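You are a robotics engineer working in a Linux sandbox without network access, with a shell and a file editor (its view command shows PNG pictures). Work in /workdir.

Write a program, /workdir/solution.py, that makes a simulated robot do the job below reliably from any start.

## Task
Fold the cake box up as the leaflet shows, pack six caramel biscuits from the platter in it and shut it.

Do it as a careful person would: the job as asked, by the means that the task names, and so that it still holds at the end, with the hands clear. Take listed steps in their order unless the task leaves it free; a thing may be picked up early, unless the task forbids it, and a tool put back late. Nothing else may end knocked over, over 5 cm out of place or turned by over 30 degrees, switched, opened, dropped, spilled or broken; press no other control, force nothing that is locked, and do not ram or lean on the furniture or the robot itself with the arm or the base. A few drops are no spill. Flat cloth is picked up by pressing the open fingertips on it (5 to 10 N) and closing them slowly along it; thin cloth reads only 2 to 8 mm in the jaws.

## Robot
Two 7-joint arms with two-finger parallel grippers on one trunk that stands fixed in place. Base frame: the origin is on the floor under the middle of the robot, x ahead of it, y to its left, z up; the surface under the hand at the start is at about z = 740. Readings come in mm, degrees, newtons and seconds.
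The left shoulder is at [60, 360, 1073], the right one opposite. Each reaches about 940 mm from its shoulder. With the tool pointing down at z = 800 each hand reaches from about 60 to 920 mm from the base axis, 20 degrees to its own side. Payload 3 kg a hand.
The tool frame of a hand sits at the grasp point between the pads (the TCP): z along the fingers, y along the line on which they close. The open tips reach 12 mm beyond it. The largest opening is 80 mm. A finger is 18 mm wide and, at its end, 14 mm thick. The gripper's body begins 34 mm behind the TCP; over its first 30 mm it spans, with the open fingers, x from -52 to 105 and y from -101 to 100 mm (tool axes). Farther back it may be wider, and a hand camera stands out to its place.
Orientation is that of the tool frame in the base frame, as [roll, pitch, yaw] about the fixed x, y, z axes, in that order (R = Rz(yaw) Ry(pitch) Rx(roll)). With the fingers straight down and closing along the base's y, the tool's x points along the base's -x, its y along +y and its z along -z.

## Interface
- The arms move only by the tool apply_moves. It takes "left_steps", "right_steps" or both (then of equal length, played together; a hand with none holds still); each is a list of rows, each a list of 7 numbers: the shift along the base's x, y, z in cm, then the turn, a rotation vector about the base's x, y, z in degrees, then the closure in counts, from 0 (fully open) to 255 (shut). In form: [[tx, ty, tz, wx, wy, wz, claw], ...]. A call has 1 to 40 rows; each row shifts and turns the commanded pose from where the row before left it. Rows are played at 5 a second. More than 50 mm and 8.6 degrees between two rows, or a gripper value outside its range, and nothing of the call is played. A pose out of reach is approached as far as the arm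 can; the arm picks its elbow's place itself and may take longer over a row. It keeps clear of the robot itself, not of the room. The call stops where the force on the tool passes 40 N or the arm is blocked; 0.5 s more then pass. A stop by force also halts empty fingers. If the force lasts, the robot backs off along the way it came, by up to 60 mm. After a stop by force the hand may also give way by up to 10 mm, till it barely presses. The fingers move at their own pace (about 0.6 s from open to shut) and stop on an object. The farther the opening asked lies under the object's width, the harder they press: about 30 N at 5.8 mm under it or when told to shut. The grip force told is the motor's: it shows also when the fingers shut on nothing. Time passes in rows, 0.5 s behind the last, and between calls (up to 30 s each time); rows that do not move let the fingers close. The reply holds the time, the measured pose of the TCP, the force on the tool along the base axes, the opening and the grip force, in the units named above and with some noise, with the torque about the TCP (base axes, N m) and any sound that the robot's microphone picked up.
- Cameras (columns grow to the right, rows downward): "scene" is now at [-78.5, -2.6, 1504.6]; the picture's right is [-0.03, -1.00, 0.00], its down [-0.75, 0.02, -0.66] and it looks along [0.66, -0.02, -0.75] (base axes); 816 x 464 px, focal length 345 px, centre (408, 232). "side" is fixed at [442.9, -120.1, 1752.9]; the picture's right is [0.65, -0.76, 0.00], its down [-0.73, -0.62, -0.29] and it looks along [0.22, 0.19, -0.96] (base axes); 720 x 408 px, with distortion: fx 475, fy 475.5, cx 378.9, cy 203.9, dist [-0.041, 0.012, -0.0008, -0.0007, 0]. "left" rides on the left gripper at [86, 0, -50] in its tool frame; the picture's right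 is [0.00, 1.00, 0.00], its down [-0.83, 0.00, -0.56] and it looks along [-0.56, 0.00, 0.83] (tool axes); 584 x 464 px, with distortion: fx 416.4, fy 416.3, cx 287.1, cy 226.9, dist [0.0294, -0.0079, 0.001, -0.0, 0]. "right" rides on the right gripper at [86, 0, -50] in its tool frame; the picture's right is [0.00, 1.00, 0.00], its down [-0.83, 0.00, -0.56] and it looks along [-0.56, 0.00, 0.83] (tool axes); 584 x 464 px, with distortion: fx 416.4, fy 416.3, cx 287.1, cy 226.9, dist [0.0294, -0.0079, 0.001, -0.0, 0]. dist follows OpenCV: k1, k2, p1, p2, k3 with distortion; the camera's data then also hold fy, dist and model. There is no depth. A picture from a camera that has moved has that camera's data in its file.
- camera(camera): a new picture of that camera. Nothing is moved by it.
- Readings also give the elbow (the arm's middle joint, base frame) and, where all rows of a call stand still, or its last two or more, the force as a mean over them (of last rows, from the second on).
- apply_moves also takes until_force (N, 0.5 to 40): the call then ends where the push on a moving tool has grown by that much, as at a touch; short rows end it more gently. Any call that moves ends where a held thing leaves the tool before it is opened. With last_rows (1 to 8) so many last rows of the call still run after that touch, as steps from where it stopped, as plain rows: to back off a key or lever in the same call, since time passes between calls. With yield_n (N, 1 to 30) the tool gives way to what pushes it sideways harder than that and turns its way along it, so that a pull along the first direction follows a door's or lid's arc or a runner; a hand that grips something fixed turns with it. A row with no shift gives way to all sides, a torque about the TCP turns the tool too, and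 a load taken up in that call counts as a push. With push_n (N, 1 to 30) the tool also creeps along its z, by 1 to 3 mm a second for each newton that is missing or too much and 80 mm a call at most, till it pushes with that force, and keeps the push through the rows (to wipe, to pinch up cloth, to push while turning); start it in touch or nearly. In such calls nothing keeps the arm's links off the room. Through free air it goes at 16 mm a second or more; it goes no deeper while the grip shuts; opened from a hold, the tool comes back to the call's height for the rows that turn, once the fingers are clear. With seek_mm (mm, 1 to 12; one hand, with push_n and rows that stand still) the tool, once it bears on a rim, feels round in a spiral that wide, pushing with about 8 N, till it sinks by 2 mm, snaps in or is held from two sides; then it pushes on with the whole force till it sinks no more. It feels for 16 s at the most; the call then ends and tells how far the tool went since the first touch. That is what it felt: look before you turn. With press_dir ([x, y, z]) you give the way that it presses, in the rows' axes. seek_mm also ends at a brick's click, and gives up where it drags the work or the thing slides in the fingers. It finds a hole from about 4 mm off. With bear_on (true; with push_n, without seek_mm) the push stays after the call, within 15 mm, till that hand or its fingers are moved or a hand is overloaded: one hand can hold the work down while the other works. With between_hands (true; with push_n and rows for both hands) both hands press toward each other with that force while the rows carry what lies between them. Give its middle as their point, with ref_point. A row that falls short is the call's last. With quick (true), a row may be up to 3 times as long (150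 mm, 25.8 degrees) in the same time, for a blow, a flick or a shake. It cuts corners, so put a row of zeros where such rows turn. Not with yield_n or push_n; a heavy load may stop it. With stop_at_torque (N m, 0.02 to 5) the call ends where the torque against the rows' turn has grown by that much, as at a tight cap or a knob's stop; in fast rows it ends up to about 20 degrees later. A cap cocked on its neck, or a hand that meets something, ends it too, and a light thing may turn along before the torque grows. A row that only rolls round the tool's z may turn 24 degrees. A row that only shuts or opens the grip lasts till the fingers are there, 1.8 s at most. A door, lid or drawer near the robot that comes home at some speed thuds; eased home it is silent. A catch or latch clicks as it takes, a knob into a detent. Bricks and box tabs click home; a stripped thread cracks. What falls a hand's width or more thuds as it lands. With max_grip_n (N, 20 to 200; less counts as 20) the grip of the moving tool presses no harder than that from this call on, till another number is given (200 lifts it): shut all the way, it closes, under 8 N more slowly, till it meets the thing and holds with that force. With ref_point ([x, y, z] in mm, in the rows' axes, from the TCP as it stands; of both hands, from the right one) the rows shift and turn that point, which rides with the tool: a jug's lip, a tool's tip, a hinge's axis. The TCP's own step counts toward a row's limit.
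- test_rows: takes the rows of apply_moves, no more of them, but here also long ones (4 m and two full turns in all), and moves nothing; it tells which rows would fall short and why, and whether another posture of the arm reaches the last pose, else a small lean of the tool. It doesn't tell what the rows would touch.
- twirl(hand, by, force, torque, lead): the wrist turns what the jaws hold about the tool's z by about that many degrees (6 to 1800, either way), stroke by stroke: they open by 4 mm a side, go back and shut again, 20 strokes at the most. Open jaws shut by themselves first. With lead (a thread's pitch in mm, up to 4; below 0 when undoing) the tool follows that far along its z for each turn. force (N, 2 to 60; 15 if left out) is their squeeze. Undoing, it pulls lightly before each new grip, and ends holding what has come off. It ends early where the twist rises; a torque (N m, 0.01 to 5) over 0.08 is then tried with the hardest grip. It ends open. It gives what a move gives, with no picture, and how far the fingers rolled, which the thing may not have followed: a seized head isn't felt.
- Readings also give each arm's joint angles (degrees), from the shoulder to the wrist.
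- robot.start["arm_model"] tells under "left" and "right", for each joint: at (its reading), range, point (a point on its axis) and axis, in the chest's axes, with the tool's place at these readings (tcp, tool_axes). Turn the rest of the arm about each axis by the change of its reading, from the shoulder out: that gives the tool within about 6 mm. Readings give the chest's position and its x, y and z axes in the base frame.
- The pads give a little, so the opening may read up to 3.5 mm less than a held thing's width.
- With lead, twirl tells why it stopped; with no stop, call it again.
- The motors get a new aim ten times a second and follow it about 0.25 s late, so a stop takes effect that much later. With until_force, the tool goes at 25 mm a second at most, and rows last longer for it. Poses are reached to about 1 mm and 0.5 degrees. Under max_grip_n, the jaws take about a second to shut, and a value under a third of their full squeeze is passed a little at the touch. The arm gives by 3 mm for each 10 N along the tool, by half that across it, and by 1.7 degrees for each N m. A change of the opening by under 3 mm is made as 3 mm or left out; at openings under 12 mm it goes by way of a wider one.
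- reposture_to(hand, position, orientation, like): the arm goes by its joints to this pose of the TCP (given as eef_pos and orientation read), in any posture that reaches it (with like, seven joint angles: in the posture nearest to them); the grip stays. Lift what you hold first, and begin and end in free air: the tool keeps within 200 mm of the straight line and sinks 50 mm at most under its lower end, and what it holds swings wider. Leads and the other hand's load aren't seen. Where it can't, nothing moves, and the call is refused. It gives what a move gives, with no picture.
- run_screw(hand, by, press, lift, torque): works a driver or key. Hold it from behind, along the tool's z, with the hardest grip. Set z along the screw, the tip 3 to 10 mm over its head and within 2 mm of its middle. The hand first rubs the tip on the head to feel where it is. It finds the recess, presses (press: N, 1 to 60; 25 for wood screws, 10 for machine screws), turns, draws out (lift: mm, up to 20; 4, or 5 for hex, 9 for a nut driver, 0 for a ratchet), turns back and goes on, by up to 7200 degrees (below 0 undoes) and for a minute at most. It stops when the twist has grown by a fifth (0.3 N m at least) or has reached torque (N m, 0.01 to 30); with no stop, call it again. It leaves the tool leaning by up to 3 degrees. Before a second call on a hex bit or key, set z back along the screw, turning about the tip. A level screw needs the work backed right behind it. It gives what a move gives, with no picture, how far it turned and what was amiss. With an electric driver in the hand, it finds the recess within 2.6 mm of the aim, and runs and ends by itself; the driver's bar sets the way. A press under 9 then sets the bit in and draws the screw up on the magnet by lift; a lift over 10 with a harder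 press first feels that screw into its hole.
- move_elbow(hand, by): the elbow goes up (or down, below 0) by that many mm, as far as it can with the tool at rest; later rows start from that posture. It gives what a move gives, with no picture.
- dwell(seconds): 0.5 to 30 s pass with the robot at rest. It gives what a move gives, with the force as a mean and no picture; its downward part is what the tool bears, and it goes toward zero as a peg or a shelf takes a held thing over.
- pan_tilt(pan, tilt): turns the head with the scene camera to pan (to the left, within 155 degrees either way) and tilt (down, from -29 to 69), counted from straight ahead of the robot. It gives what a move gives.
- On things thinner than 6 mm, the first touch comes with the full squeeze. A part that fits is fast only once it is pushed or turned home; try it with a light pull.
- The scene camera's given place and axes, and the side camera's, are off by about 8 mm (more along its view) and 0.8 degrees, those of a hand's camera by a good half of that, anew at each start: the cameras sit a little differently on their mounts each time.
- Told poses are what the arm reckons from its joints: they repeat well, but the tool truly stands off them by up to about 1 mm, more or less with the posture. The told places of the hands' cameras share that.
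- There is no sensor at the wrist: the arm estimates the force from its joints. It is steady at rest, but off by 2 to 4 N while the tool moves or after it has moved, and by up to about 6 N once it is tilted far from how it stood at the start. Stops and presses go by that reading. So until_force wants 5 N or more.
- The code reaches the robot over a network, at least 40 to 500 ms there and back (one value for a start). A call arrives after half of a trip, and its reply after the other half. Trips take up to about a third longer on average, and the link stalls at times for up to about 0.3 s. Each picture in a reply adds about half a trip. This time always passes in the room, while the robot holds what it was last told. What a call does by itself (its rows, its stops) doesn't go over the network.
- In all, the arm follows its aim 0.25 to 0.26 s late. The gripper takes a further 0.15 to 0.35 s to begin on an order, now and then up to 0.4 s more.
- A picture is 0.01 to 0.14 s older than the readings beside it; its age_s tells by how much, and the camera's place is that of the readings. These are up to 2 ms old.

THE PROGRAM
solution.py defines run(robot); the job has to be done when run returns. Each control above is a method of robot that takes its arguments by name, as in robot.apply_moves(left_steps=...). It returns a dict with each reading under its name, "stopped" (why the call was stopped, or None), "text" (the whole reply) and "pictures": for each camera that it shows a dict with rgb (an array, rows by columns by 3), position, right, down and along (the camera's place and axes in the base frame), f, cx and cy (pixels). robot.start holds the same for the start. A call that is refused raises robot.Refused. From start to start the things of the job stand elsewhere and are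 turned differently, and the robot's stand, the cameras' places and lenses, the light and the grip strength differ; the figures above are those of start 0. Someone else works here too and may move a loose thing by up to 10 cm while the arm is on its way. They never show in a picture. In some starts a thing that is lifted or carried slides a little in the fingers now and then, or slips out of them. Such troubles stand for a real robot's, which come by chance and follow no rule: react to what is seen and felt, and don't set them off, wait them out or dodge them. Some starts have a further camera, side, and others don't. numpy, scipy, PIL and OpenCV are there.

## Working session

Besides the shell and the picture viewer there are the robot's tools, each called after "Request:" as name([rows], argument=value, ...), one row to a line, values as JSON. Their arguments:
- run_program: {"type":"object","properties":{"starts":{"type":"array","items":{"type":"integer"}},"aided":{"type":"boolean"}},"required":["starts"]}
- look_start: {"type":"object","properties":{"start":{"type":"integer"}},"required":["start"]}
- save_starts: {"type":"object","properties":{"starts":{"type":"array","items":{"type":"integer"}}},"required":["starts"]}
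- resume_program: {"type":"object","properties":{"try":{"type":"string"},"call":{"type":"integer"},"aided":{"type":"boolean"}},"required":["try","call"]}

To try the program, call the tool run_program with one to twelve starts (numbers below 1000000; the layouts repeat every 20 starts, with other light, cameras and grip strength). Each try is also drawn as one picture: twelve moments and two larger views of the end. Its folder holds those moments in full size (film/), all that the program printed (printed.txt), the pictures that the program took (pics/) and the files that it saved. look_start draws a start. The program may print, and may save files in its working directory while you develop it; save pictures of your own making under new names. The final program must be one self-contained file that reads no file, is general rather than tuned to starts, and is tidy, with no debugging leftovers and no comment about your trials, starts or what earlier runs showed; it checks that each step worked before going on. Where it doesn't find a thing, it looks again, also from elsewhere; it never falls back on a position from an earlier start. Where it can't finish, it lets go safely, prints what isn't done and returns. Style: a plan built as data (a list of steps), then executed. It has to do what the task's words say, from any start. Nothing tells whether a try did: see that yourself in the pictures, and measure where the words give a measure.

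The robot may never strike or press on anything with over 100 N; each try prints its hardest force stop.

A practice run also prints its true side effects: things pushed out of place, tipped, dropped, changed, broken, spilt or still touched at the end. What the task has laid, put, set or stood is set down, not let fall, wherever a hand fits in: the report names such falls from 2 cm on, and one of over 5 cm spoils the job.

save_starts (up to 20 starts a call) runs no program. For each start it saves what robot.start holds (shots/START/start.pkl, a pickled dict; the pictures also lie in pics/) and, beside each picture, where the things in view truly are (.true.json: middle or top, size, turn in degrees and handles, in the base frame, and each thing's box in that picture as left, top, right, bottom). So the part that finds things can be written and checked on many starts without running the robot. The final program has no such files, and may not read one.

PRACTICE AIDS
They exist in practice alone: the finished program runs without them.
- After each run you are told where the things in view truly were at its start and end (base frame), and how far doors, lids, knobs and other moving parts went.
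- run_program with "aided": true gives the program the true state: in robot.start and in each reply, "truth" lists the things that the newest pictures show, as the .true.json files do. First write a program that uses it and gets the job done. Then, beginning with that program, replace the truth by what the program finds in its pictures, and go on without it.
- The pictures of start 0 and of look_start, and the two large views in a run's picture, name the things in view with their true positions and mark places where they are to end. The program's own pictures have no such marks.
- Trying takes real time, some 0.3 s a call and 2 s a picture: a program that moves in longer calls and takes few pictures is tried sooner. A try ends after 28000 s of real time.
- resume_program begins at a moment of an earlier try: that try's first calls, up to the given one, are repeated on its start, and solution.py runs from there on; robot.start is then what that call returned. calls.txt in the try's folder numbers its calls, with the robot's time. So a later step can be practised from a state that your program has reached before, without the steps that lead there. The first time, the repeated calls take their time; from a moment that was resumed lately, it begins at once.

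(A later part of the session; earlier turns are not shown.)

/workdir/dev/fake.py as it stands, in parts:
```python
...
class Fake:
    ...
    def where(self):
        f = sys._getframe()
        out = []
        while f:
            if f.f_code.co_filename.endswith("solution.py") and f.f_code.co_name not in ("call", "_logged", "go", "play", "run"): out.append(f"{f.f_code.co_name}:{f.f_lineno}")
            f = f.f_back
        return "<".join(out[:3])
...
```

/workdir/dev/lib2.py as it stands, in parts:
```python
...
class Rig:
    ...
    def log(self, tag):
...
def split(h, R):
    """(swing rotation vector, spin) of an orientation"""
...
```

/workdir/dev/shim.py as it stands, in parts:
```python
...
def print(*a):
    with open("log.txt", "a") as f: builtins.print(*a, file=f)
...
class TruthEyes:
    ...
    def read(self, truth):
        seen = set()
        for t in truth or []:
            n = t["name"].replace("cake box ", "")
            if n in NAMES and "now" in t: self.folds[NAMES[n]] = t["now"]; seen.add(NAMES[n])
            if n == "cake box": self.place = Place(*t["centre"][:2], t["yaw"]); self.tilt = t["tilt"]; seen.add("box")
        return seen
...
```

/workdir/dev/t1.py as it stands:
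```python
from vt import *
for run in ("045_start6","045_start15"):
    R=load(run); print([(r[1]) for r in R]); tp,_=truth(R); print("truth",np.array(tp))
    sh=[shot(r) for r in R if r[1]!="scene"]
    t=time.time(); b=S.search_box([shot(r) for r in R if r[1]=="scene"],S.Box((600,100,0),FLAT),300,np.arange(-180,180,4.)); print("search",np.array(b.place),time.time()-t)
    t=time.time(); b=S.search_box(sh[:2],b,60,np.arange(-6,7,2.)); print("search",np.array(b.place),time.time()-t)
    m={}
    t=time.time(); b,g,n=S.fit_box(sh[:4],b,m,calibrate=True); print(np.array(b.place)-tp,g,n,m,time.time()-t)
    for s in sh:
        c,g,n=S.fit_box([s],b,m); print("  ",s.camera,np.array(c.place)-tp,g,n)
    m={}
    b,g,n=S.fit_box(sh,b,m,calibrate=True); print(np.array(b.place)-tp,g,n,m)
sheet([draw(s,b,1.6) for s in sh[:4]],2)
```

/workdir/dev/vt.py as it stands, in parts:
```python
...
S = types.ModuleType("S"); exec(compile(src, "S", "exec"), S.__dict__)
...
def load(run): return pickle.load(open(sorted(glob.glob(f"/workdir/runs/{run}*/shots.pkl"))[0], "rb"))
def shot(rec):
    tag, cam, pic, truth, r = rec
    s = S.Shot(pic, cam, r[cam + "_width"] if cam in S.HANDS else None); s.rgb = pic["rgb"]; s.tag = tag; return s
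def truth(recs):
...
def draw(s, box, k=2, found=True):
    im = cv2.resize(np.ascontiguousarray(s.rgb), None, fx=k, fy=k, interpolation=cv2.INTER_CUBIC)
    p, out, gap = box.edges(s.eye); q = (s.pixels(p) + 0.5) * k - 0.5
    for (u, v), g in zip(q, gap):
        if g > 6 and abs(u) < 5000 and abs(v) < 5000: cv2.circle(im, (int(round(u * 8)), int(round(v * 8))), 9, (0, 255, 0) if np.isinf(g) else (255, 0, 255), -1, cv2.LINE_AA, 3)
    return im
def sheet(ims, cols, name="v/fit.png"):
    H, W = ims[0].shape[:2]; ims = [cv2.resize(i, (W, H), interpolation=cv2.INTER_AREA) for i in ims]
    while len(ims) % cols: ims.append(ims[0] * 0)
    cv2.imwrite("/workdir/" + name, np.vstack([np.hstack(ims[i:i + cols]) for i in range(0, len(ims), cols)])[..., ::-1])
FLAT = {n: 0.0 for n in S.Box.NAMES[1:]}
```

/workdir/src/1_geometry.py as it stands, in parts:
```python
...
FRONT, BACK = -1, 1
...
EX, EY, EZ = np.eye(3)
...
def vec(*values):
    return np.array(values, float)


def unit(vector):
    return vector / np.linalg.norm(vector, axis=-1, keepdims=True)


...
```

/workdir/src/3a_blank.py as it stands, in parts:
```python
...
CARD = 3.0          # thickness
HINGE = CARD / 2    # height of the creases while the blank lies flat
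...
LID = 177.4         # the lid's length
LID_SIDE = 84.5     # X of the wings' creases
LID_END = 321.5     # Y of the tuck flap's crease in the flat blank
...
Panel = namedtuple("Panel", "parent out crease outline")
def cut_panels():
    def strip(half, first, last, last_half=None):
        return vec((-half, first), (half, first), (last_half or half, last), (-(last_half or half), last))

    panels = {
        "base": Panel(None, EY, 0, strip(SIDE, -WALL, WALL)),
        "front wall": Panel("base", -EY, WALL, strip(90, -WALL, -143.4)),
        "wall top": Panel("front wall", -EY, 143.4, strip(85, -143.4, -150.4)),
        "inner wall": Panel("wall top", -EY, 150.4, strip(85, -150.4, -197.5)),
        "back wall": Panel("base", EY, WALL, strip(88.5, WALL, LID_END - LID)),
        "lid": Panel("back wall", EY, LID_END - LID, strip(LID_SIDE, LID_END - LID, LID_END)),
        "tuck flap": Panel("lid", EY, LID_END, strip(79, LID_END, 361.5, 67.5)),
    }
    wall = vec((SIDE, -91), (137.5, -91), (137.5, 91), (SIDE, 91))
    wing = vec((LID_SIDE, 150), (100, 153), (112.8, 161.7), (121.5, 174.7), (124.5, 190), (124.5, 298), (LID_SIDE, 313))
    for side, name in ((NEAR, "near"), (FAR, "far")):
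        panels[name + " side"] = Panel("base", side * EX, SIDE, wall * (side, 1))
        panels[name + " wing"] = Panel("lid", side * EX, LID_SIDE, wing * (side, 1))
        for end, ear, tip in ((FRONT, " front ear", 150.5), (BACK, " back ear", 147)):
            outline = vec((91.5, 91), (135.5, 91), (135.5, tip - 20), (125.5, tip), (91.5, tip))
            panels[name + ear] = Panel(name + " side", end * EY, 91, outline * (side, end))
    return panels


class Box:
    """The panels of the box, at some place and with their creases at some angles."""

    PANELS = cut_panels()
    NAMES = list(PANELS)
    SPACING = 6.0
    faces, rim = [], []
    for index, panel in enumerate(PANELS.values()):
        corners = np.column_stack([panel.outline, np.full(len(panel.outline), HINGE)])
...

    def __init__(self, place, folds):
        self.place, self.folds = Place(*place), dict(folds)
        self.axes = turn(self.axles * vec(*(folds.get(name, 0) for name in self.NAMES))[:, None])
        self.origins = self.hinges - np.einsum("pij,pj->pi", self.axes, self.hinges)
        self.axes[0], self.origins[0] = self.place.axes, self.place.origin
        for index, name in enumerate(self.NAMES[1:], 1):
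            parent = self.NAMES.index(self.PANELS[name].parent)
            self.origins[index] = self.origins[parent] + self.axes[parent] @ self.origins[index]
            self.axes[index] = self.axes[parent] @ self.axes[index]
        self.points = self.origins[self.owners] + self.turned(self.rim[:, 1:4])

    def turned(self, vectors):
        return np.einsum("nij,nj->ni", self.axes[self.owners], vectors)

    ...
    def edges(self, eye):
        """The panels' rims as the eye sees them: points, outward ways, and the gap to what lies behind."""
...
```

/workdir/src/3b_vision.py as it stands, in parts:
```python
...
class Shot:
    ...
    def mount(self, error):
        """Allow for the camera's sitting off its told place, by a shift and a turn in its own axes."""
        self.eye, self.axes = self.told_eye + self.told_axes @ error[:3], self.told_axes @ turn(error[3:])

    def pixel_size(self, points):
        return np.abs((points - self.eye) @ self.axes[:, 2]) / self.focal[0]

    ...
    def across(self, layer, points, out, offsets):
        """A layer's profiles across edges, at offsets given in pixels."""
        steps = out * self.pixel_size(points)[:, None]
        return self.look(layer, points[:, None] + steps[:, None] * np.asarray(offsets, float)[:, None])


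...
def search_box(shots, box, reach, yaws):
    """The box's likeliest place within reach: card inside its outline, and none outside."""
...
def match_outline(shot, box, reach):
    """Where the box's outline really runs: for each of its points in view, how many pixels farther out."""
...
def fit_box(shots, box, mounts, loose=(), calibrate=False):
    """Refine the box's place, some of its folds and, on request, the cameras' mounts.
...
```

```bash
cd /workdir && python3 - <<'E'
s=open('src/3a_blank.py').read()
a=s.index('class Box:'); b=s.index('    def __init__(self, place, folds):')
new='''def survey_panels(panels, spacing=6.0):
    """The planes that bound each panel, and points on its rim (panel, place, way along, way out)."""
    faces, rim = [], []
    for index, panel in enumerate(panels.values()):
        corners = np.column_stack([panel.outline, np.full(len(panel.outline), HINGE)])
        planes = [(*EZ, CARD), (*-EZ, 0)]
        for first, last in zip(corners, np.roll(corners, -1, 0)):
            along, count = unit(last - first), round(np.linalg.norm(last - first) / spacing)
            out = np.cross(along, EZ) * np.sign(np.cross(along, EZ) @ (first - corners.mean(0)))
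            planes.append((*out, out @ first))
            rim += [(index, *(first + (last - first) * (step + 0.5) / count), *along, *out) for step in range(count)]
        faces.append((planes * 2)[:9])
    return np.array(faces), np.array(rim)


class Box:
    """The panels of the box, at some place and with their creases at some angles."""

    PANELS = cut_panels()
    NAMES = list(PANELS)
    faces, rim = survey_panels(PANELS)
    owners = rim[:, 0].astype(int)
    hinges = np.array([panel.out * panel.crease + HINGE * EZ for panel in PANELS.values()])
    axles = np.array([np.cross(panel.out, EZ) for panel in PANELS.values()])

'''
open('src/3a_blank.py','w').write(s[:a]+new+s[b:])
E
cd dev && python3 t1.py
```

```text
['left', 'right', 'scene', 'left', 'right', 'right', 'left', 'left', 'right', 'right']
truth [573.67   9.72 -28.13]
search [585.  30. -28.] 0.3974449634552002
search [570.  10. -30.] 0.05057668685913086
[-0.    0.95  0.13] 450 512 {'left': array([-1.35, -1.66, 11.78,  0.07, -0.15,  0.05]), 'right': array([-4.68,  1.11,  2.18,  0.1 , -0.48, -0.8 ])} 0.10757732391357422
   left [0.06 1.05 0.16] 109 127
   right [-0.07  0.8   0.13] 143 166
   left [-0.08  1.05  0.1 ] 127 138
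   right [0.28 1.23 0.03] 71 78
   right [-0.01  0.79  0.07] 135 160
   left [ 0.99 -0.19  0.11] 113 134
   left [0.37 1.44 0.13] 193 210
   right [-0.21  0.86  0.14] 93 97
   right [0.14 0.34 0.02] 89 103
[ 0.21  0.84 -0.05] 1074 1216 {'left': array([-1.33, -1.17, 12.56,  0.  , -0.16,  0.25]), 'right': array([-3.57,  1.25,  1.66,  0.13, -0.66, -0.74])}
['left', 'right', 'scene', 'left', 'right', 'right', 'left', 'left', 'right', 'right']
truth [551.94 169.74   6.24]
search [555. 170.   8.] 0.3934965133666992
search [555. 175.   6.] 0.05012965202331543
[-0.82 -0.69 -0.17] 565 669 {'left': array([-4.77, -1.75, -4.56, -0.55,  0.02, -0.02]), 'right': array([ 2.67,  0.34, -2.73,  0.04, -0.53, -0.33])} 0.10579991340637207
   left [-1.06  0.51 -0.12] 188 207
   right [-0.91 -1.45 -0.16] 185 210
   left [-0.81  0.12 -0.36] 101 120
   right [-0.53 -1.7  -0.16] 121 132
   right [-0.67 -1.7  -0.18] 174 202
   left [-0.04  1.   -0.37] 129 156
   left [-1.31 -0.32 -0.14] 211 233
   right [ 0.13 -1.74 -0.2 ] 114 117
   right [-1.78 -0.35  0.01] 95 106
[-0.32 -0.59 -0.23] 1237 1485 {'left': array([-3.36, -1.06, -4.73, -0.45, -0.06, -0.02]), 'right': array([ 2.7 ,  0.38, -2.44, -0.02, -0.6 , -0.3 ])}
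```

View /workdir/v/fit.png

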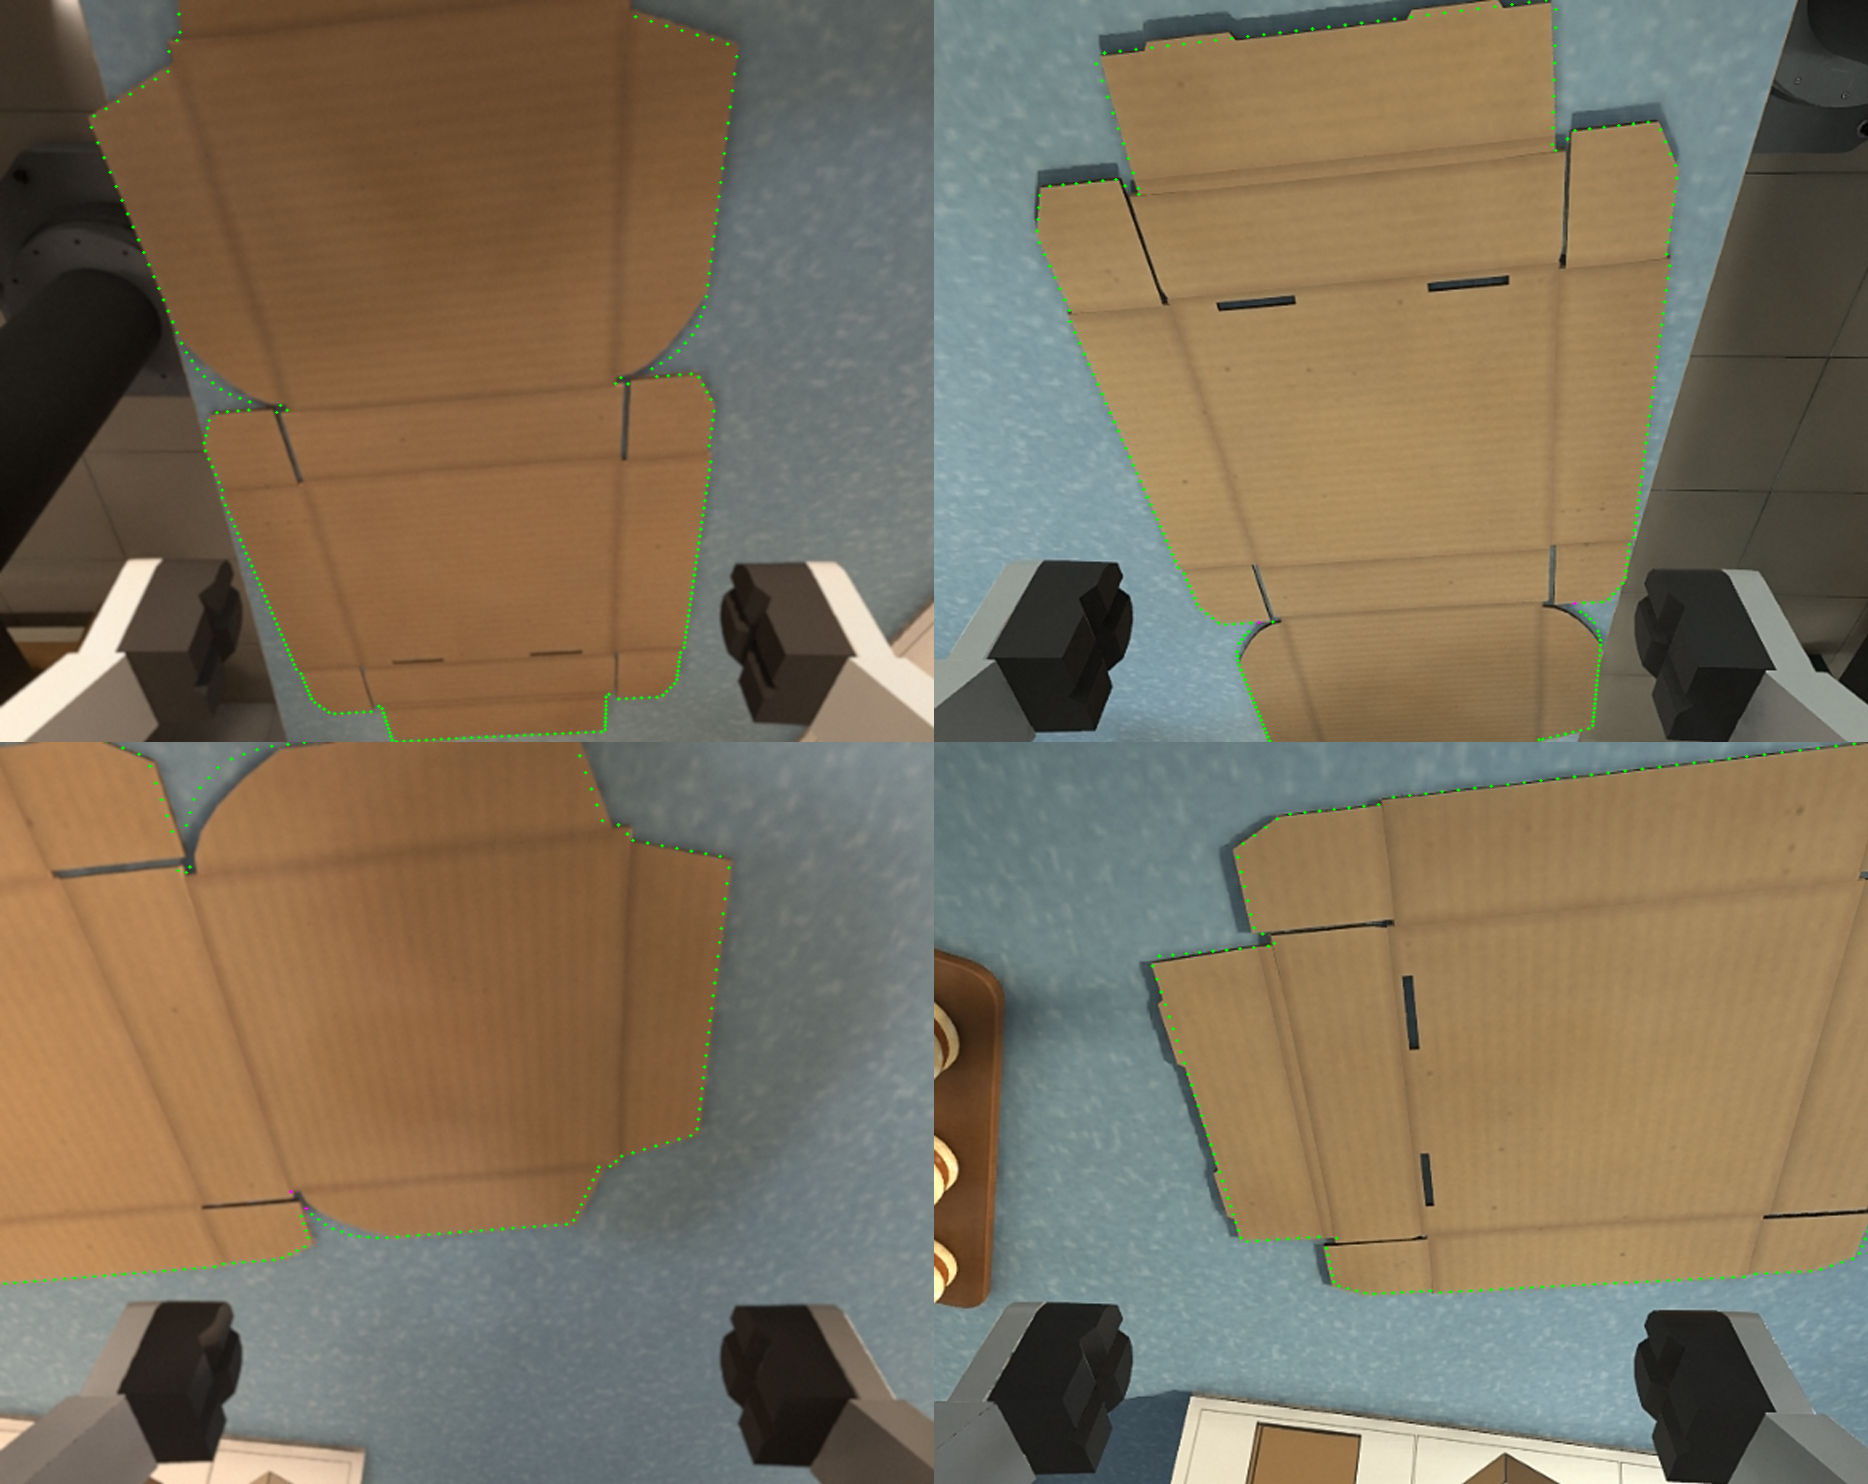

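```bash
cd /workdir/dev && cat > t2.py <<'E'
from vt import *
from collections import defaultdict
res=defaultdict(list)
for run in ("045_start6","045_start15"):
    R=load(run); tp,_=truth(R)
    sh=[shot(r) for r in R if r[1]!="scene"]; m={}
    b,g,n=S.fit_box(sh,S.Box(tp,FLAT),m,calibrate=True); print(np.array(b.place)-tp,g,n,m)
    for s in sh:
        seen,p,out,f=S.match_outline(s,b,8)
        o=b.turned(b.rim[:,7:])[seen]; mm=f*s.pixel_size(p)/(o*out).sum(1)
        for i,v in zip(seen,mm):
            if np.isfinite(v): res[i].append(v)
E=defaultdict(list)
for i,v in res.items():
    r=b.rim[i]; E[(b.NAMES[int(r[0])],tuple(r[7:9].round(2).tolist()))].append((i,np.median(v),len(v)))
for k in sorted(E):
    v=sorted(E[k]); print(k, b.rim[v[0][0],1:3].round(), b.rim[v[-1][0],1:3].round(), f"med {np.median([x[1] for x in v]):.1f} n{sum(x[2] for x in v)}", np.round([x[1] for x in v],1) if len(v)<9 or 'inner' in k[0] else np.round([x[1] for x in v[::4]],1))
E
python3 t2.py
```

```text
[ 0.21  0.84 -0.05] 1074 1216 {'left': array([-1.33, -1.17, 12.56,  0.  , -0.16,  0.25]), 'right': array([-3.58,  1.25,  1.66,  0.12, -0.66, -0.74])}
[-0.32 -0.59 -0.23] 1237 1485 {'left': array([-3.36, -1.06, -4.73, -0.45, -0.06, -0.02]), 'right': array([ 2.7 ,  0.38, -2.44, -0.02, -0.6 , -0.3 ])}
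('back wall', (0.0, 1.0)) [ 86. 144.] [-86. 144.] med 1.5 n6 [1.2 1.8]
('far back ear', (-1.0, 0.0)) [ 92. 144.] [ 92. 144.] med -1.0 n4 [-1.]
('far back ear', (0.0, 1.0)) [123. 147.] [ 94. 147.] med -0.4 n45 [-0.6 -0.5 -0.4 -0.3  0.1 -1.1]
('far back ear', (0.89, 0.45)) [134. 130.] [127. 144.] med -0.3 n48 [-0.3 -0.3 -0.3 -0.3]
('far back ear', (1.0, 0.0)) [136.  94.] [136. 124.] med -0.2 n61 [-0.3 -0.3 -0.2 -0.1 -0.2 -0.2]
('far front ear', (-1.0, -0.0)) [  92. -148.] [  92. -148.] med -0.9 n7 [-0.9]
('far front ear', (-0.0, -1.0)) [ 123. -150.] [  94. -150.] med 0.3 n78 [0.2 0.3 0.3 0.3 0.3 0.2]
('far front ear', (0.89, -0.45)) [ 134. -133.] [ 127. -148.] med 0.3 n52 [0.2 0.3 0.3 0.4]
('far front ear', (1.0, -0.0)) [136. -94.] [ 136. -128.] med 0.0 n94 [-0.  -0.   0.   0.   0.   0.1 -0. ]
('far side', (1.0, 0.0)) [138. -88.] [138.  88.] med -0.2 n371 [-0.4  0.  -0.  -0.1 -0.2 -0.2 -0.2 -0.3]
('far wing', (0.19, -0.98)) [ 87. 150.] [ 97. 152.] med -1.0 n9 [-1.  -0.5 -1.5]
('far wing', (0.35, 0.94)) [122. 299.] [ 87. 312.] med 1.4 n31 [1.1 1.3 1.4 1.5 1.6 1.7 1.4]
('far wing', (0.56, -0.83)) [102. 154.] [111. 160.] med -4.7 n25 [-3.7 -4.7 -6.3]
('far wing', (0.83, -0.56)) [114. 164.] [120. 173.] med -5.6 n34 [-5.6 -5.6 -5.8]
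('far wing', (0.98, -0.19)) [122. 177.] [124. 187.] med -3.5 n29 [-5.3 -3.5 -2.3]
('far wing', (1.0, 0.0)) [124. 193.] [124. 295.] med 0.3 n154 [-0.5  0.4  0.4  0.1  0.1]
('front wall', (-0.0, -1.0)) [  87. -143.] [ -87. -143.] med 1.3 n16 [1.1 1.5]
('inner wall', (-1.0, -0.0)) [ -85. -195.] [ -85. -153.] med -0.6 n82 [-1.8 -1.6 -1.1 -0.7 -0.4 -0.1  0.4  0.7]
('inner wall', (-0.0, -1.0)) [  82. -198.] [ -82. -198.] med -0.4 n288 [-1.  -0.6 -0.5  1.9  2.3  2.3  2.3  2.3  1.7 -0.7 -0.6 -0.7 -0.6 -0.7 -0.7 -0.6 -0.6 -0.6 -0.7  1.6  2.4  2.3  2.3  2.4  2.4 -0.2 -0.3 -0.8]
('inner wall', (1.0, -0.0)) [  85. -153.] [  85. -195.] med -0.5 n103 [ 0.8  0.4  0.2 -0.3 -0.6 -1.  -1.3 -1.8]
('lid', (-1.0, 0.0)) [-84. 319.] [-84. 147.] med 0.6 n14 [-0.3  2.2  0.6]
('lid', (0.0, 1.0)) [ 81. 322.] [-81. 322.] med 0.3 n9 [-0.1  0.6]
('lid', (1.0, 0.0)) [ 84. 147.] [ 84. 319.] med 1.6 n11 [1.6 2.4 0.4]
('near back ear', (-1.0, -0.0)) [-136.   94.] [-136.  124.] med -0.0 n60 [-0.3 -0.2 -0.2  0.1  0.1  0.1]
('near back ear', (-0.89, 0.45)) [-134.  130.] [-127.  144.] med -0.2 n43 [ 0.2 -0.2 -0.2 -0.1]
('near back ear', (-0.0, 1.0)) [-123.  147.] [-94. 147.] med -0.2 n50 [-0.5 -0.7 -0.7  0.1  1.4  0.4]
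('near back ear', (1.0, -0.0)) [-92. 144.] [-92. 144.] med -0.8 n1 [-0.8]
('near front ear', (-1.0, 0.0)) [-136.  -94.] [-136. -128.] med 0.2 n62 [0.3 0.  0.1 0.3 0.2 0.5 0.2]
('near front ear', (-0.89, -0.45)) [-134. -133.] [-127. -148.] med 0.6 n32 [0.5 0.8 0.6 0.6]
('near front ear', (0.0, -1.0)) [-123. -150.] [ -94. -150.] med 0.5 n60 [0.8 0.9 0.6 0.4 0.4 0.1]
('near front ear', (1.0, 0.0)) [ -92. -148.] [ -92. -142.] med -1.1 n7 [-0.8 -1.4]
('near side', (-1.0, -0.0)) [-138.  -88.] [-138.   88.] med -0.2 n259 [-0.3 -0.2 -0.1 -0.2 -0.3 -0.1  0.  -0.5]
('near wing', (-1.0, -0.0)) [-124.  193.] [-124.  295.] med 0.4 n157 [-0.6  0.5  0.4  0.4  0.4]
('near wing', (-0.98, -0.19)) [-122.  177.] [-124.  187.] med -4.1 n32 [-5.4 -4.1 -2.5]
('near wing', (-0.83, -0.56)) [-114.  164.] [-120.  173.] med -5.7 n30 [-5.7 -5.7 -5.8]
('near wing', (-0.56, -0.83)) [-102.  154.] [-111.  160.] med -4.5 n25 [-3.3 -4.5 -6.2]
('near wing', (-0.35, 0.94)) [-122.  299.] [-87. 312.] med 1.2 n40 [1.3 1.  1.1 1.2 1.2 1.4 1.5]
('near wing', (-0.19, -0.98)) [-87. 150.] [-97. 152.] med -0.6 n9 [-0.6  0.  -2. ]
('tuck flap', (-0.96, 0.28)) [-68. 359.] [-78. 324.] med -0.1 n31 [-0.1 -0.1 -0.2 -0.1 -0.1 -0.2  0. ]
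('tuck flap', (0.0, 1.0)) [ 64. 362.] [-64. 362.] med 0.4 n84 [0.1 0.2 0.3 0.8 0.3 0.6]
('tuck flap', (0.96, 0.28)) [ 78. 324.] [ 68. 359.] med 0.8 n28 [0.6 0.7 0.8 0.9 1.  0.8 0.8]
('wall top', (-1.0, -0.0)) [ -85. -147.] [ -85. -147.] med 1.3 n7 [1.3]
('wall top', (1.0, -0.0)) [  85. -147.] [  85. -147.] med 1.0 n10 [1.]
```

```bash
cd /workdir && python3 - <<'E'
import sys; sys.path.insert(0,'dev'); from sub import sub
f='src/3a_blank.py'
sub(f,'strip(85, -143.4, -150.4)','strip(86, -143.4, -150.4)')
sub(f,'strip(85, -150.4, -197.5)','strip(86, -150.4, -196.9, 83)')
sub(f,'strip(79, LID_END, 361.5, 67.5)','strip(79.3, LID_END, 361.9, 67.9)')
sub(f,'strip(LID_SIDE, LID_END - LID, LID_END)','strip(85.5, LID_END - LID, LID_END)')
sub(f,'(137.5, -91), (137.5, 91)','(137.3, -91), (137.3, 91)')
sub(f,'vec((LID_SIDE, 150), (100, 153), (112.8, 161.7), (121.5, 174.7), (124.5, 190), (124.5, 298), (LID_SIDE, 313))',
      'vec((LID_SIDE, 149.5), (98, 154.5), (108, 165), (117, 178.5), (124.8, 194), (124.8, 299.2), (LID_SIDE, 314.6))')
sub(f,'150.5), (BACK, " back ear", 147)','150.9), (BACK, " back ear", 146.6)')
sub(f,'''        for end, ear, tip in''','''        panels[name + " tab"] = Panel("inner wall", -EY, 196.9, strip(17, -196.9, -199.8) + (side * 49, 0))
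        for end, ear, tip in''')
sub(f,'round(np.linalg.norm(last - first) / spacing)','max(1, round(np.linalg.norm(last - first) / spacing))')
open('src/3b_vision.py','a').write('''def support(shots, box):
    """How well the pictures bear out the edges that the box would show."""
    total = 0.0
    for shot in shots:
        points, out, gap = box.edges(shot.eye)
        shown = gap > 5
        inside, outside = shot.across(shot.card, points[shown], out[shown], (-4, 3)).T
        contrast = np.ptp(shot.across(shot.light, points[shown], out[shown], (-3, -1.5, 0, 1.5)), axis=1)
        edge = np.where(np.isinf(gap[shown]), (1 - outside) / 2, np.minimum(1, contrast / 0.3))
        total += np.nansum(np.where(inside > -0.5, edge - 0.5, -1) + 0 * outside)
    return total


def scan_fold(shots, box, name):
    """The box with one of its creases at the angle that the pictures bear out best."""
    boxes = [Box(box.place, {**box.folds, name: angle}) for angle in np.arange(0, 131, 2.0)]
    return max(boxes, key=lambda other: support(shots, other))


''')
E
cd dev && python3 t2.py | awk '{ if (NR<3) print }' && cat > t3.py <<'E'
from vt import *
R=load("037"); tp,_=truth(R[:5]); m={}
b,g,n=S.fit_box([shot(R[i]) for i in (0,1,3,4)],S.Box(tp,FLAT),m,calibrate=True); print(np.array(b.place)-tp,g,n,m)
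ab=lambda n:"".join(w[0] for w in n.split())
folds=dict(FLAT)
pickle.dump(m,open("m0.pkl","wb"))
for run in ("037","038","044"):
    R=load(run)
    if run=="038": folds=dict(FLAT,**{"near side":76,"far side":76})
    for i,r in enumerate(R):
        if r[1]!="left" or "survey" not in r[0] or "shut" in r[0]: continue
        tp,tf=truth(R[i:i+3]); folds.update(tf)
        if run=="044" : folds.update({k:v for k,v in {"near side":88,"far side":88,"wall top":90,"inner wall":90,"front wall":90,"near front ear":90,"far front ear":90}.items() if k not in tf})
        if "pack" in r[0] and i>37: continue
        sh=[shot(x) for x in R[i:i+2]]
        loose=[k for k in folds if folds[k]>3 and "tab" not in k]
        t=time.time()
        b,g,n=S.fit_box(sh,S.Box(np.array(tp)+[4,-4,1],folds),m,loose)
        line=f"{run} {i:2d} {r[0][:20]:20s} {np.array(b.place)-tp} {g}/{n} "
        for k in tf:
            if tf[k]>3 or k in ("near side","far side","front wall") or folds["far side"]>60 and "ear" in k: line+=f" {ab(k)} {tf[k]:.0f}/{b.folds[k]:.0f}/{S.scan_fold(sh,b,k).folds[k]:.0f}"
        print(line, f"{time.time()-t:.1f}s")
E
python3 t3.py
```

```text
[ 0.31  0.77 -0.02] 1237 1238 {'left': array([-1.04, -1.21, 12.3 ,  0.  , -0.19,  0.13]), 'right': array([-3.81,  1.45,  1.54,  0.17, -0.63, -0.76])}
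[-0.32 -0.46 -0.23] 1445 1502 {'left': array([-3.61, -0.75, -5.56, -0.39, -0.03,  0.03]), 'right': array([ 2.65,  0.36, -2.09, -0.03, -0.59, -0.32])}
[ 0.12  1.36 -0.09] 506 524 {'left': array([ 0.29,  1.15, -0.36, -0.88,  0.55, -0.1 ]), 'right': array([-3.79, -1.56,  0.27, -0.47, -0.32, -0.51])}
037  0 /survey              [ 0.05  1.34 -0.1 ] 419/420  fw -0/-0/0 0.3s
037  5 loosen the far side/ [-0.2   1.54 -0.04] 407/411  fw -0/-0/0 0.3s
037 10 loosen the far side/ [-0.33  1.49 -0.02] 434/438  fw -0/-0/0 0.3s
037 15 loosen the far side/ [-0.47  1.64 -0.07] 319/437  fw 0/0/0 0.3s
037 20 crease the near side [-0.2   1.23 -0.06] 304/429  fw -0/-0/0 0.3s
037 25 crease the near side [-0.17  1.13  0.03] 316/436  fw 0/0/0 0.3s
037 30 crease the near side [ 0.32  1.55 -0.08] 201/431  fw 0/0/0 0.2s
037 35 crease the far side/ [-0.15  1.29 -0.04] 194/423  fw 0/0/0 0.3s
037 40 stand the far side/s [-0.09  1.44 -0.07] 189/428  fw 0/0/0 0.3s
037 45 stand the near side/ [-0.22  1.15 -0.1 ] 194/431  fw -0/-0/0 0.3s
037 50 stand the near side/ [-0.24  1.16 -0.07] 181/430  fw 0/0/0 0.3s
037 54 turn the front ears  [-0.12  1.47 -0.02] 174/470  nfe 90/90/2 ffe 88/88/8 fw -0/-0/0 0.7s
037 60 turn the back ears i [ 0.07  1.38 -0.05] 174/471  nfe 89/90/0 ffe 87/87/4 fw 0/0/0 0.7s
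037 66 turn the back ears i [ 0.11  1.37 -0.08] 172/467  nfe 89/90/0 ffe 87/87/4 fw 0/0/0 0.7s
038  0 /survey              [-0.27  1.35 -0.07] 379/384  nfe -1/-1/0 fw 0/0/0 ffe -1/-1/0 0.6s
038  4 turn the front ears  [0.   1.35 0.  ] 381/386  nfe -1/-1/0 ffe -1/-1/0 fw 0/0/0 0.7s
038  8 turn the front ears  [ 0.3   1.54 -0.07] 375/375  ffe 87/86/86 nfe 89/88/88 fw -0/-0/0 0.7s
038 12 turn the back ears i [-0.13  1.41 -0.05] 337/376  ffe 87/86/86 nfe 89/89/90 fw 0/0/0 0.7s
038 16 square the near side [0.28 1.47 0.03] 335/377  ffe 87/86/86 nfe 89/89/88 fw 0/0/0 0.7s
038 20 lift the front wall/ [-0.03  1.7  -0.06] 339/380  nfe 89/89/86 ffe 87/86/86 fw 0/0/0 0.7s
038 24 lift the front wall/ [-0.55  1.29 -0.05] 329/370  ffe 87/87/84 nfe 89/89/88 fw 30/30/30 0.7s
038 28 lock the front wall/ [-0.34  1.19 -0.06] 346/377  wt 80/80/90 fw 90/91/88 iw 99/99/36 nfe 90/90/86 ffe 90/90/86 1.1s
038 32 crease the back wall [0.16 1.61 0.22] 335/367  nw 0/0/0 nbe 87/87/86 fbe 88/88/86 fs 90/91/88 ns 89/88/88 1.1s
038 38 crease the back wall [-1.31  0.82 -0.24] 239/245  nw 0/0/0 nbe 88/88/86 bw 23/23/24 fbe 88/88/96 fs 91/94/94 1.1s
038 42 crease the back wall [0.14 1.49 0.15] 290/296  nw 0/0/2 nbe 88/87/86 fbe 88/88/86 fs 91/92/88 ns 89/88/90 1.1s
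038 48 crease the back wall [-1.41  0.49 -0.32] 235/242  nw 0/0/0 nbe 88/88/86 bw 25/25/24 fbe 88/88/94 fs 91/93/94 1.1s
044  0 /survey              [-0.33  1.3  -0.14] 255/343  wt 80/80/90 nfe 90/90/86 fw 90/91/92 iw 99/99/108 ffe 90/90/86 1.1s
044  8 crease the back wall [-0.58  1.58 -0.24] 357/360  wt 80/80/90 nfe 90/90/86 fw 90/91/90 iw 99/99/108 ffe 90/90/86 1.2s
044 12 crease the tuck flap [-0.21  1.57  0.07] 337/367  nw 0/0/0 fbe 88/88/86 nbe 87/87/84 fs 90/91/88 ns 90/88/90 1.2s
044 17 crease the tuck flap [-0.16  1.48  0.28] 309/367  nw 0/0/0 fbe 88/88/88 nbe 87/87/86 fs 90/91/88 ns 90/89/88 1.1s
044 22 stand the near wing/ [-0.4   1.31  0.28] 327/386  nw 96/96/90 fbe 88/88/88 nbe 87/87/86 fs 90/91/90 ns 90/88/88 1.1s
044 27 stand the far wing/s [-0.76  1.53  0.07] 353/404  nw 96/95/92 fw 98/101/94 fbe 88/88/88 nbe 87/87/88 fs 90/91/88 ns 90/89/88 1.4s
044 31 pack a biscuit/surve [-0.66  2.05 -0.16] 427/429  wt 80/80/90 nfe 90/90/86 fw 98/99/98 fw 90/91/92 iw 99/99/108 tf 53/56/56 ffe 90/90/86 1.6s
044 36 pack a biscuit/surve [-0.62  2.1  -0.16] 426/429  wt 80/80/90 nfe 90/90/86 fw 98/99/98 fw 90/91/90 iw 99/99/108 tf 53/57/56 ffe 90/90/86 1.6s
```

```bash
cd /workdir/dev && cat > t4.py <<'E'
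from vt import *
m=pickle.load(open("m0.pkl","rb"))
ab=lambda n:"".join(w[0] for w in n.split())
EXP={"loosen the far side":{"far side":22},"crease the near side":{"near side":36},"crease the far side":{"far side":36},"stand the far side":{"far side":80},"stand the near side":{"near side":80},
"turn the front ears in":{"near front ear":88,"far front ear":88},"turn the back ears in":{"near back ear":88,"far back ear":88},"square the near side":{"near side":84},"lift the front wall":{"front wall":30},
"lock the front wall":{"front wall":90,"wall top":80,"inner wall":99},"crease the back wall":{"back wall":2},"crease the tuck flap":{"tuck flap":53},"stand the near wing":{"near wing":96},"stand the far wing":{"far wing":96}}
box=S.Box((527,110,-3),FLAT); ims=[]
for run,lo,hi in (("037",0,53),("038",0,35),("044",0,64)):
    R=load(run)
    for i,r in list(enumerate(R))[lo:hi]:
        label,tag=r[0].split("/")
        if r[1]=="left" and tag=="survey":
            tp,tf=truth(R[i:i+3]); sh=[shot(x) for x in R[i:i+2]]
            for s in sh: s.mount(m[s.camera])
            last=not any(x[0]==r[0] for x in R[i+3:hi]); exp=EXP.get(label,{}) if last else {}
            t=time.time()
            moved=np.abs(np.array(tp)-box.place).max()>12
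            box=S.Box(np.array(tp)+[30,-20,5] if moved else box.place,{**box.folds,**exp})
            box=S.search_box(sh,box,100,np.arange(-12,13,3.)); c=np.array(box.place)-tp
            box,g,n=S.fit_box(sh,box,m)
            mg=""
            for k in exp:
                b2=S.scan_fold(sh,box,k); d=S.support(sh,b2)-S.support(sh,box); mg+=f" {ab(k)}->{b2.folds[k]:.0f}(+{d:.1f})"
                if d>4: box=b2
            box,g,n=S.fit_box(sh,box,m,[k for k in box.folds if box.folds[k]>1 or k=="back wall"])
            print(f"{run} {i:2d} {label[:18]:18s} c{c.round()} {(np.array(box.place)-tp).round(1)} {g}/{n}",mg,"|"," ".join(f"{ab(k)}{a:.0f}"+(f"/{tf[k]:.0f}" if k in tf else "") for k,a in box.folds.items() if abs(a)>1.5),f"{time.time()-t:.1f}s")
        if tag=="hover":
            s=shot(r); b,g,n=S.fit_box([s],box,m); print(f"        hover {i} {r[1]} {(np.array(b.place)-box.place).round(1)} {g}/{n}")
E
python3 t4.py | cut -c1-220
```

```text
037  0                    c[0. 5. 0.] [ 0.1  1.3 -0.1] 419/420  |  0.2s
        hover 3 left [0.6 0.2 0. ] 47/51
        hover 4 right [ 1.4 -0.1  0.1] 52/55
037  5 loosen the far sid c[ 0.  0. -1.] [-0.2  1.5 -0. ] 407/411  |  0.2s
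        hover 8 left [-0.1 -0.6 -0.1] 47/52
        hover 9 right [ 0.8 -0.3  0.1] 52/54
037 10 loosen the far sid c[ 1.  4. -1.] [-0.3  1.5 -0. ] 435/439  |  0.2s
        hover 13 left [-26.8   6.4   3.4] 27/154
        hover 14 right [-0.6 -0.6 -0. ] 85/87
037 15 loosen the far sid c[-2.  2. -1.] [-0.4  1.7 -0.1] 420/426  fs->20(+0.7) | fs22 0.4s
        hover 18 left [-0.8 -1.1 -0.2] 41/51
        hover 19 right [ 1.1 -0.5  0.2] 52/54
037 20 crease the near si c[-1.  1.  1.] [-0.2  1.3 -0.1] 411/419  | fs23 0.2s
        hover 23 left [-0.8 -1.1 -0.2] 41/52
        hover 24 right [ 1.2 -0.2  0.1] 51/54
037 25 crease the near si c[3. 1. 0.] [-0.1  1.2  0. ] 426/430  | fs22 0.2s
        hover 28 right [0.2 0.4 0.1] 90/93
        hover 29 left [0. 0. 0.] 0/88
037 30 crease the near si c[-0.  6. -0.] [ 0.2  1.6 -0.1] 404/410  ns->32(+0.8) | ns36 fs22 0.4s
        hover 33 left [ 1.7 -0.9  0.1] 67/67
        hover 34 right [ 0.7 -1.2  0. ] 56/62
037 35 crease the far sid c[3. 2. 1.] [-0.2  1.3 -0.1] 388/394  fs->32(+0.2) | ns37 fs36 0.4s
        hover 38 left [ 1.2 -0.4  0. ] 76/79
        hover 39 right [0. 0. 0.] 0/26
037 40 stand the far side c[-0. -1. -0.] [ 0.   1.5 -0.1] 371/381  fs->82(+2.6) | ns37 fs83 0.4s
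        hover 43 left [-0.7 -1.  -0.1] 42/52
        hover 44 right [ 1.3 -0.5  0.1] 52/54
037 45 stand the near sid c[0. 2. 0.] [-0.   1.2 -0.1] 377/385  | ns37 fs83 0.2s
        hover 48 right [0. 0. 0.] 0/70
        hover 49 left [-2.   1.1  0.3] 87/96
037 50 stand the near sid c[-1.  1. -1.] [-0.3  1.3 -0.1] 376/380  ns->84(+12.5) | ns84 fs83 0.4s
038  0                    c[-0.  1. -0.] [-0.2  1.3 -0.1] 374/380  | ns84 fs83 0.2s
        hover 3 left [0.6 0.  0.2] 82/96
038  4 turn the front ear c[-5.  5. -1.] [ 0.   1.4 -0. ] 378/382  | ns84 fs84 0.2s
        hover 7 left [ 2.2 -1.1  0.4] 52/53
038  8 turn the front ear c[ 0.  6. -0.] [ 0.3  1.6 -0.1] 372/374  nfe->86(+0.1) ffe->84(+5.7) | ns79 nfe88/89 fs77 ffe83/87 0.6s
        hover 11 right [ 1.5 -0.3  0. ] 72/76
038 12 turn the back ears c[-0.  7. -0.] [-0.1  1.4 -0.1] 390/392  nbe->88(+0.0) fbe->90(+0.0) | ns79 nfe88/89 nbe88 fs79 ffe83/87 fbe88 0.6s
        hover 15 right [-1.3 -3.1 -0.1] 90/100
038 16 square the near si c[0. 2. 0.] [0.3 1.5 0. ] 384/388  ns->82(+0.3) | ns85 nfe88/89 nbe88 fs79 ffe83/87 fbe88 0.4s
        hover 19 left [0.6 0.1 0.1] 79/81
038 20 lift the front wal c[-5.  5. -1.] [-0.   1.7 -0.1] 384/391  | ns85 nfe88/89 nbe88 fs84 ffe81/87 fbe88 0.2s
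        hover 23 left [0.7 0.7 0. ] 63/82
038 24 lift the front wal c[-0.  1.  0.] [-0.6  1.3 -0.1] 377/381  fw->32(+20.9) | fw32/30 ns85 nfe88/89 nbe88 fs84 ffe81/87 fbe88 0.4s
        hover 27 left [0.7 0.9 0.1] 52/63
038 28 lock the front wal c[-1.  1. -0.] [-0.3  1.2 -0.1] 400/402  fw->90(+0.0) wt->90(+10.5) iw->84(+5.9) | fw90/90 wt90/80 iw84/99 ns91 nfe88/90 nbe88 fs91 ffe86/90 fbe88 0.8s
        hover 31 left [ 0.6 -0.2  0.2] 87/97
038 32 crease the back wa c[ 0.  0. -1.] [-0.5  1.6  0.2] 347/367  bw->0(+112.6) | fw90 wt90 iw84 ns88/89 nfe88 nbe88/87 fs91/90 ffe86 fbe88/88 0.4s
044  0                    c[-5.  0. -1.] [-0.3  1.3 -0.2] 376/377  | fw90/90 wt90/80 iw84/99 ns90 nfe88/90 nbe88 fs91 ffe86/90 fbe89 0.1s
        hover 3 right [-1.3  0.1 -0.1] 124/135
044  8 crease the back wa c[-0.  2. -0.] [-0.6  1.5 -0.3] 373/376  bw->0(+35.3) | fw90/90 wt90/80 iw84/99 ns91 nfe88/90 nbe88 fs91 ffe87/90 fbe89 0.3s
        hover 11 left [0.4 0.  0.2] 96/97
044 12 crease the tuck fl c[ 0.  0. -1.] [-0.8  1.6  0.1] 345/368  | fw90 wt90 iw84 ns89/90 nfe88 nbe88/87 fs91/90 ffe87 fbe89/88 0.1s
        hover 15 right [ 0.2 -0.9 -0. ] 88/96
        hover 16 left [-0.4 -0.3 -0.2] 94/105
044 17 crease the tuck fl c[-1. -1. -0.] [-0.2  1.5  0.3] 340/355  tf->46(+0.0) | fw90 wt90 iw84 tf51 ns88/90 nfe88 nbe88/87 fs91/90 ffe87 fbe89/88 0.4s
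        hover 20 right [ 1.8 -2.  -0.1] 53/65
        hover 21 left [-0.6 -0.3  0.3] 75/78
044 22 stand the near win c[1. 2. 0.] [-0.5  1.3  0.2] 363/374  nw->92(+4.3) | fw90 wt90 iw84 tf52 ns88/90 nw93/96 nfe88 nbe88/87 fs91/90 ffe87 fbe89/88 0.4s
        hover 25 left [0.6 0.7 0.1] 63/64
        hover 26 right [-0.5  0.4 -0.1] 80/80
044 27 stand the far wing c[ 1.  1. -1.] [-0.5  1.5  0. ] 387/394  fw->94(+0.3) | fw90 wt90 iw84 tf51 ns89/90 nw93/96 nfe88 nbe88/87 fs91/90 fw99/98 ffe87 fbe89/88 0.4s
        hover 30 left [ 1.1 -0.7  0.1] 99/99
044 31 pack a biscuit     c[-5.  5. -1.] [-0.7  2.  -0.2] 442/444  | fw90/90 wt90/80 iw84/99 tf54/53 ns90 nw95 nfe88/90 nbe88 fs91 fw99/98 ffe87/90 fbe90 0.2s
044 36 pack a biscuit     c[-1.  2. -0.] [-0.7  2.1 -0.2] 440/443  | fw90/90 wt90/80 iw84/99 tf55/53 ns90 nw96 nfe88/90 nbe89 fs91 fw99/98 ffe87/90 fbe90 0.2s
044 41 pack a biscuit     c[-1.  1. -0.] [-0.6  1.3 -0.2] 408/415  | fw90/90 wt90/80 iw84/99 tf56/53 ns90 nw95 nfe88/90 nbe89 fs91 fw99/98 ffe87/90 fbe90 0.2s
044 46 pack a biscuit     c[-1.  1. -0.] [-0.5  1.4 -0.2] 410/413  | fw90/90 wt90/80 iw84/99 tf56/53 ns90 nw95 nfe88/90 nbe89 fs91 fw99/98 ffe87/90 fbe91 0.2s
044 51 pack a biscuit     c[-1.  1. -0.] [-0.6  1.5 -0.2] 409/414  | fw89/90 wt90/80 iw84/99 tf55/53 ns90 nw95 nfe88/90 nbe89 fs91 fw99/98 ffe87/90 fbe91 0.2s
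044 56 pack a biscuit     c[-1.  6. -0.] [-0.6  1.5 -0.2] 408/414  | fw89/90 wt90/80 iw84/99 tf55/53 ns90 nw95 nfe88/90 nbe89 fs91 fw99/98 ffe87/90 fbe91 0.2s
044 61 pack a biscuit     c[-1.  1. -0.] [-0.6  1.6 -0.2] 409/414  | fw89/90 wt90/80 iw84/99 tf56/53 ns90 nw95 nfe88/90 nbe89 fs91 fw99/98 ffe87/90 fbe91 0.2s
```

```bash
cd /workdir/dev && cat > t5.py <<'E'
from vt import *
m=pickle.load(open("m0.pkl","rb"))
R=load("037"); ims=[]
for i,f in ((13,{}),(29,{"far side":22}),(39,{"far side":36,"near side":36}),(48,{"far side":83,"near side":36})):
    s=shot(R[i]); s.mount(m[s.camera]); tp,_=truth(R[i-4:i+1]); ims.append(draw(s,S.Box(tp,{**FLAT,**f}),0.85))
sheet(ims,4)
for run in ("037","044","045_start15","045_start6"):
  for cam in S.HANDS:
    out=[]
    for r in load(run):
        if r[1]==cam:
            L=np.log(cv2.GaussianBlur(r[2]["rgb"].astype(np.float32),(0,0),.8)+5)[:340]; w=L[...,0]-L[...,2]; out.append(np.percentile(w,4))
    print(run,cam,np.round(out[:28],2))
E
python3 t5.py
```

```text
037 left [-0.13 -0.14 -0.16 -0.19 -0.16  0.2  -0.15 -0.19 -0.16 -0.19 -0.15  0.26 -0.16 -0.13 -0.16 -0.13 -0.15 -0.18 -0.16 -0.09 -0.15  0.63 -0.15 -0.15 -0.15]
037 right [-0.14 -0.13 -0.14 -0.18 -0.14 -0.1  -0.15 -0.18 -0.15 -0.18 -0.15 -0.08 -0.15 -0.14 -0.15  0.58 -0.15 -0.19 -0.15  0.22 -0.15 -0.15 -0.14 -0.15 -0.14 -0.15]
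044 left [-0.13 -0.13 -0.11 -0.12 -0.08 -0.12 -0.08 -0.12 -0.1  -0.11 -0.16 -0.13 -0.13 -0.13 -0.13 -0.13 -0.13 -0.13 -0.13]
044 right [-0.16 -0.14 -0.16 -0.18 -0.12 -0.18 -0.12 -0.18 -0.14 -0.18 -0.16 -0.16 -0.16 -0.13 -0.16 -0.2  -0.16 -0.16 -0.16 -0.14 -0.16 -0.2  -0.16 -0.14 -0.16]
045_start15 left [-0.1  -0.11 -0.1  -0.11]
045_start15 right [-0.22 -0.21 -0.21 -0.2  -0.27]
045_start6 left [-0.21 -0.26 -0.23 -0.22]
045_start6 right [-0.22 -0.17 -0.22 -0.21 -0.21]
```

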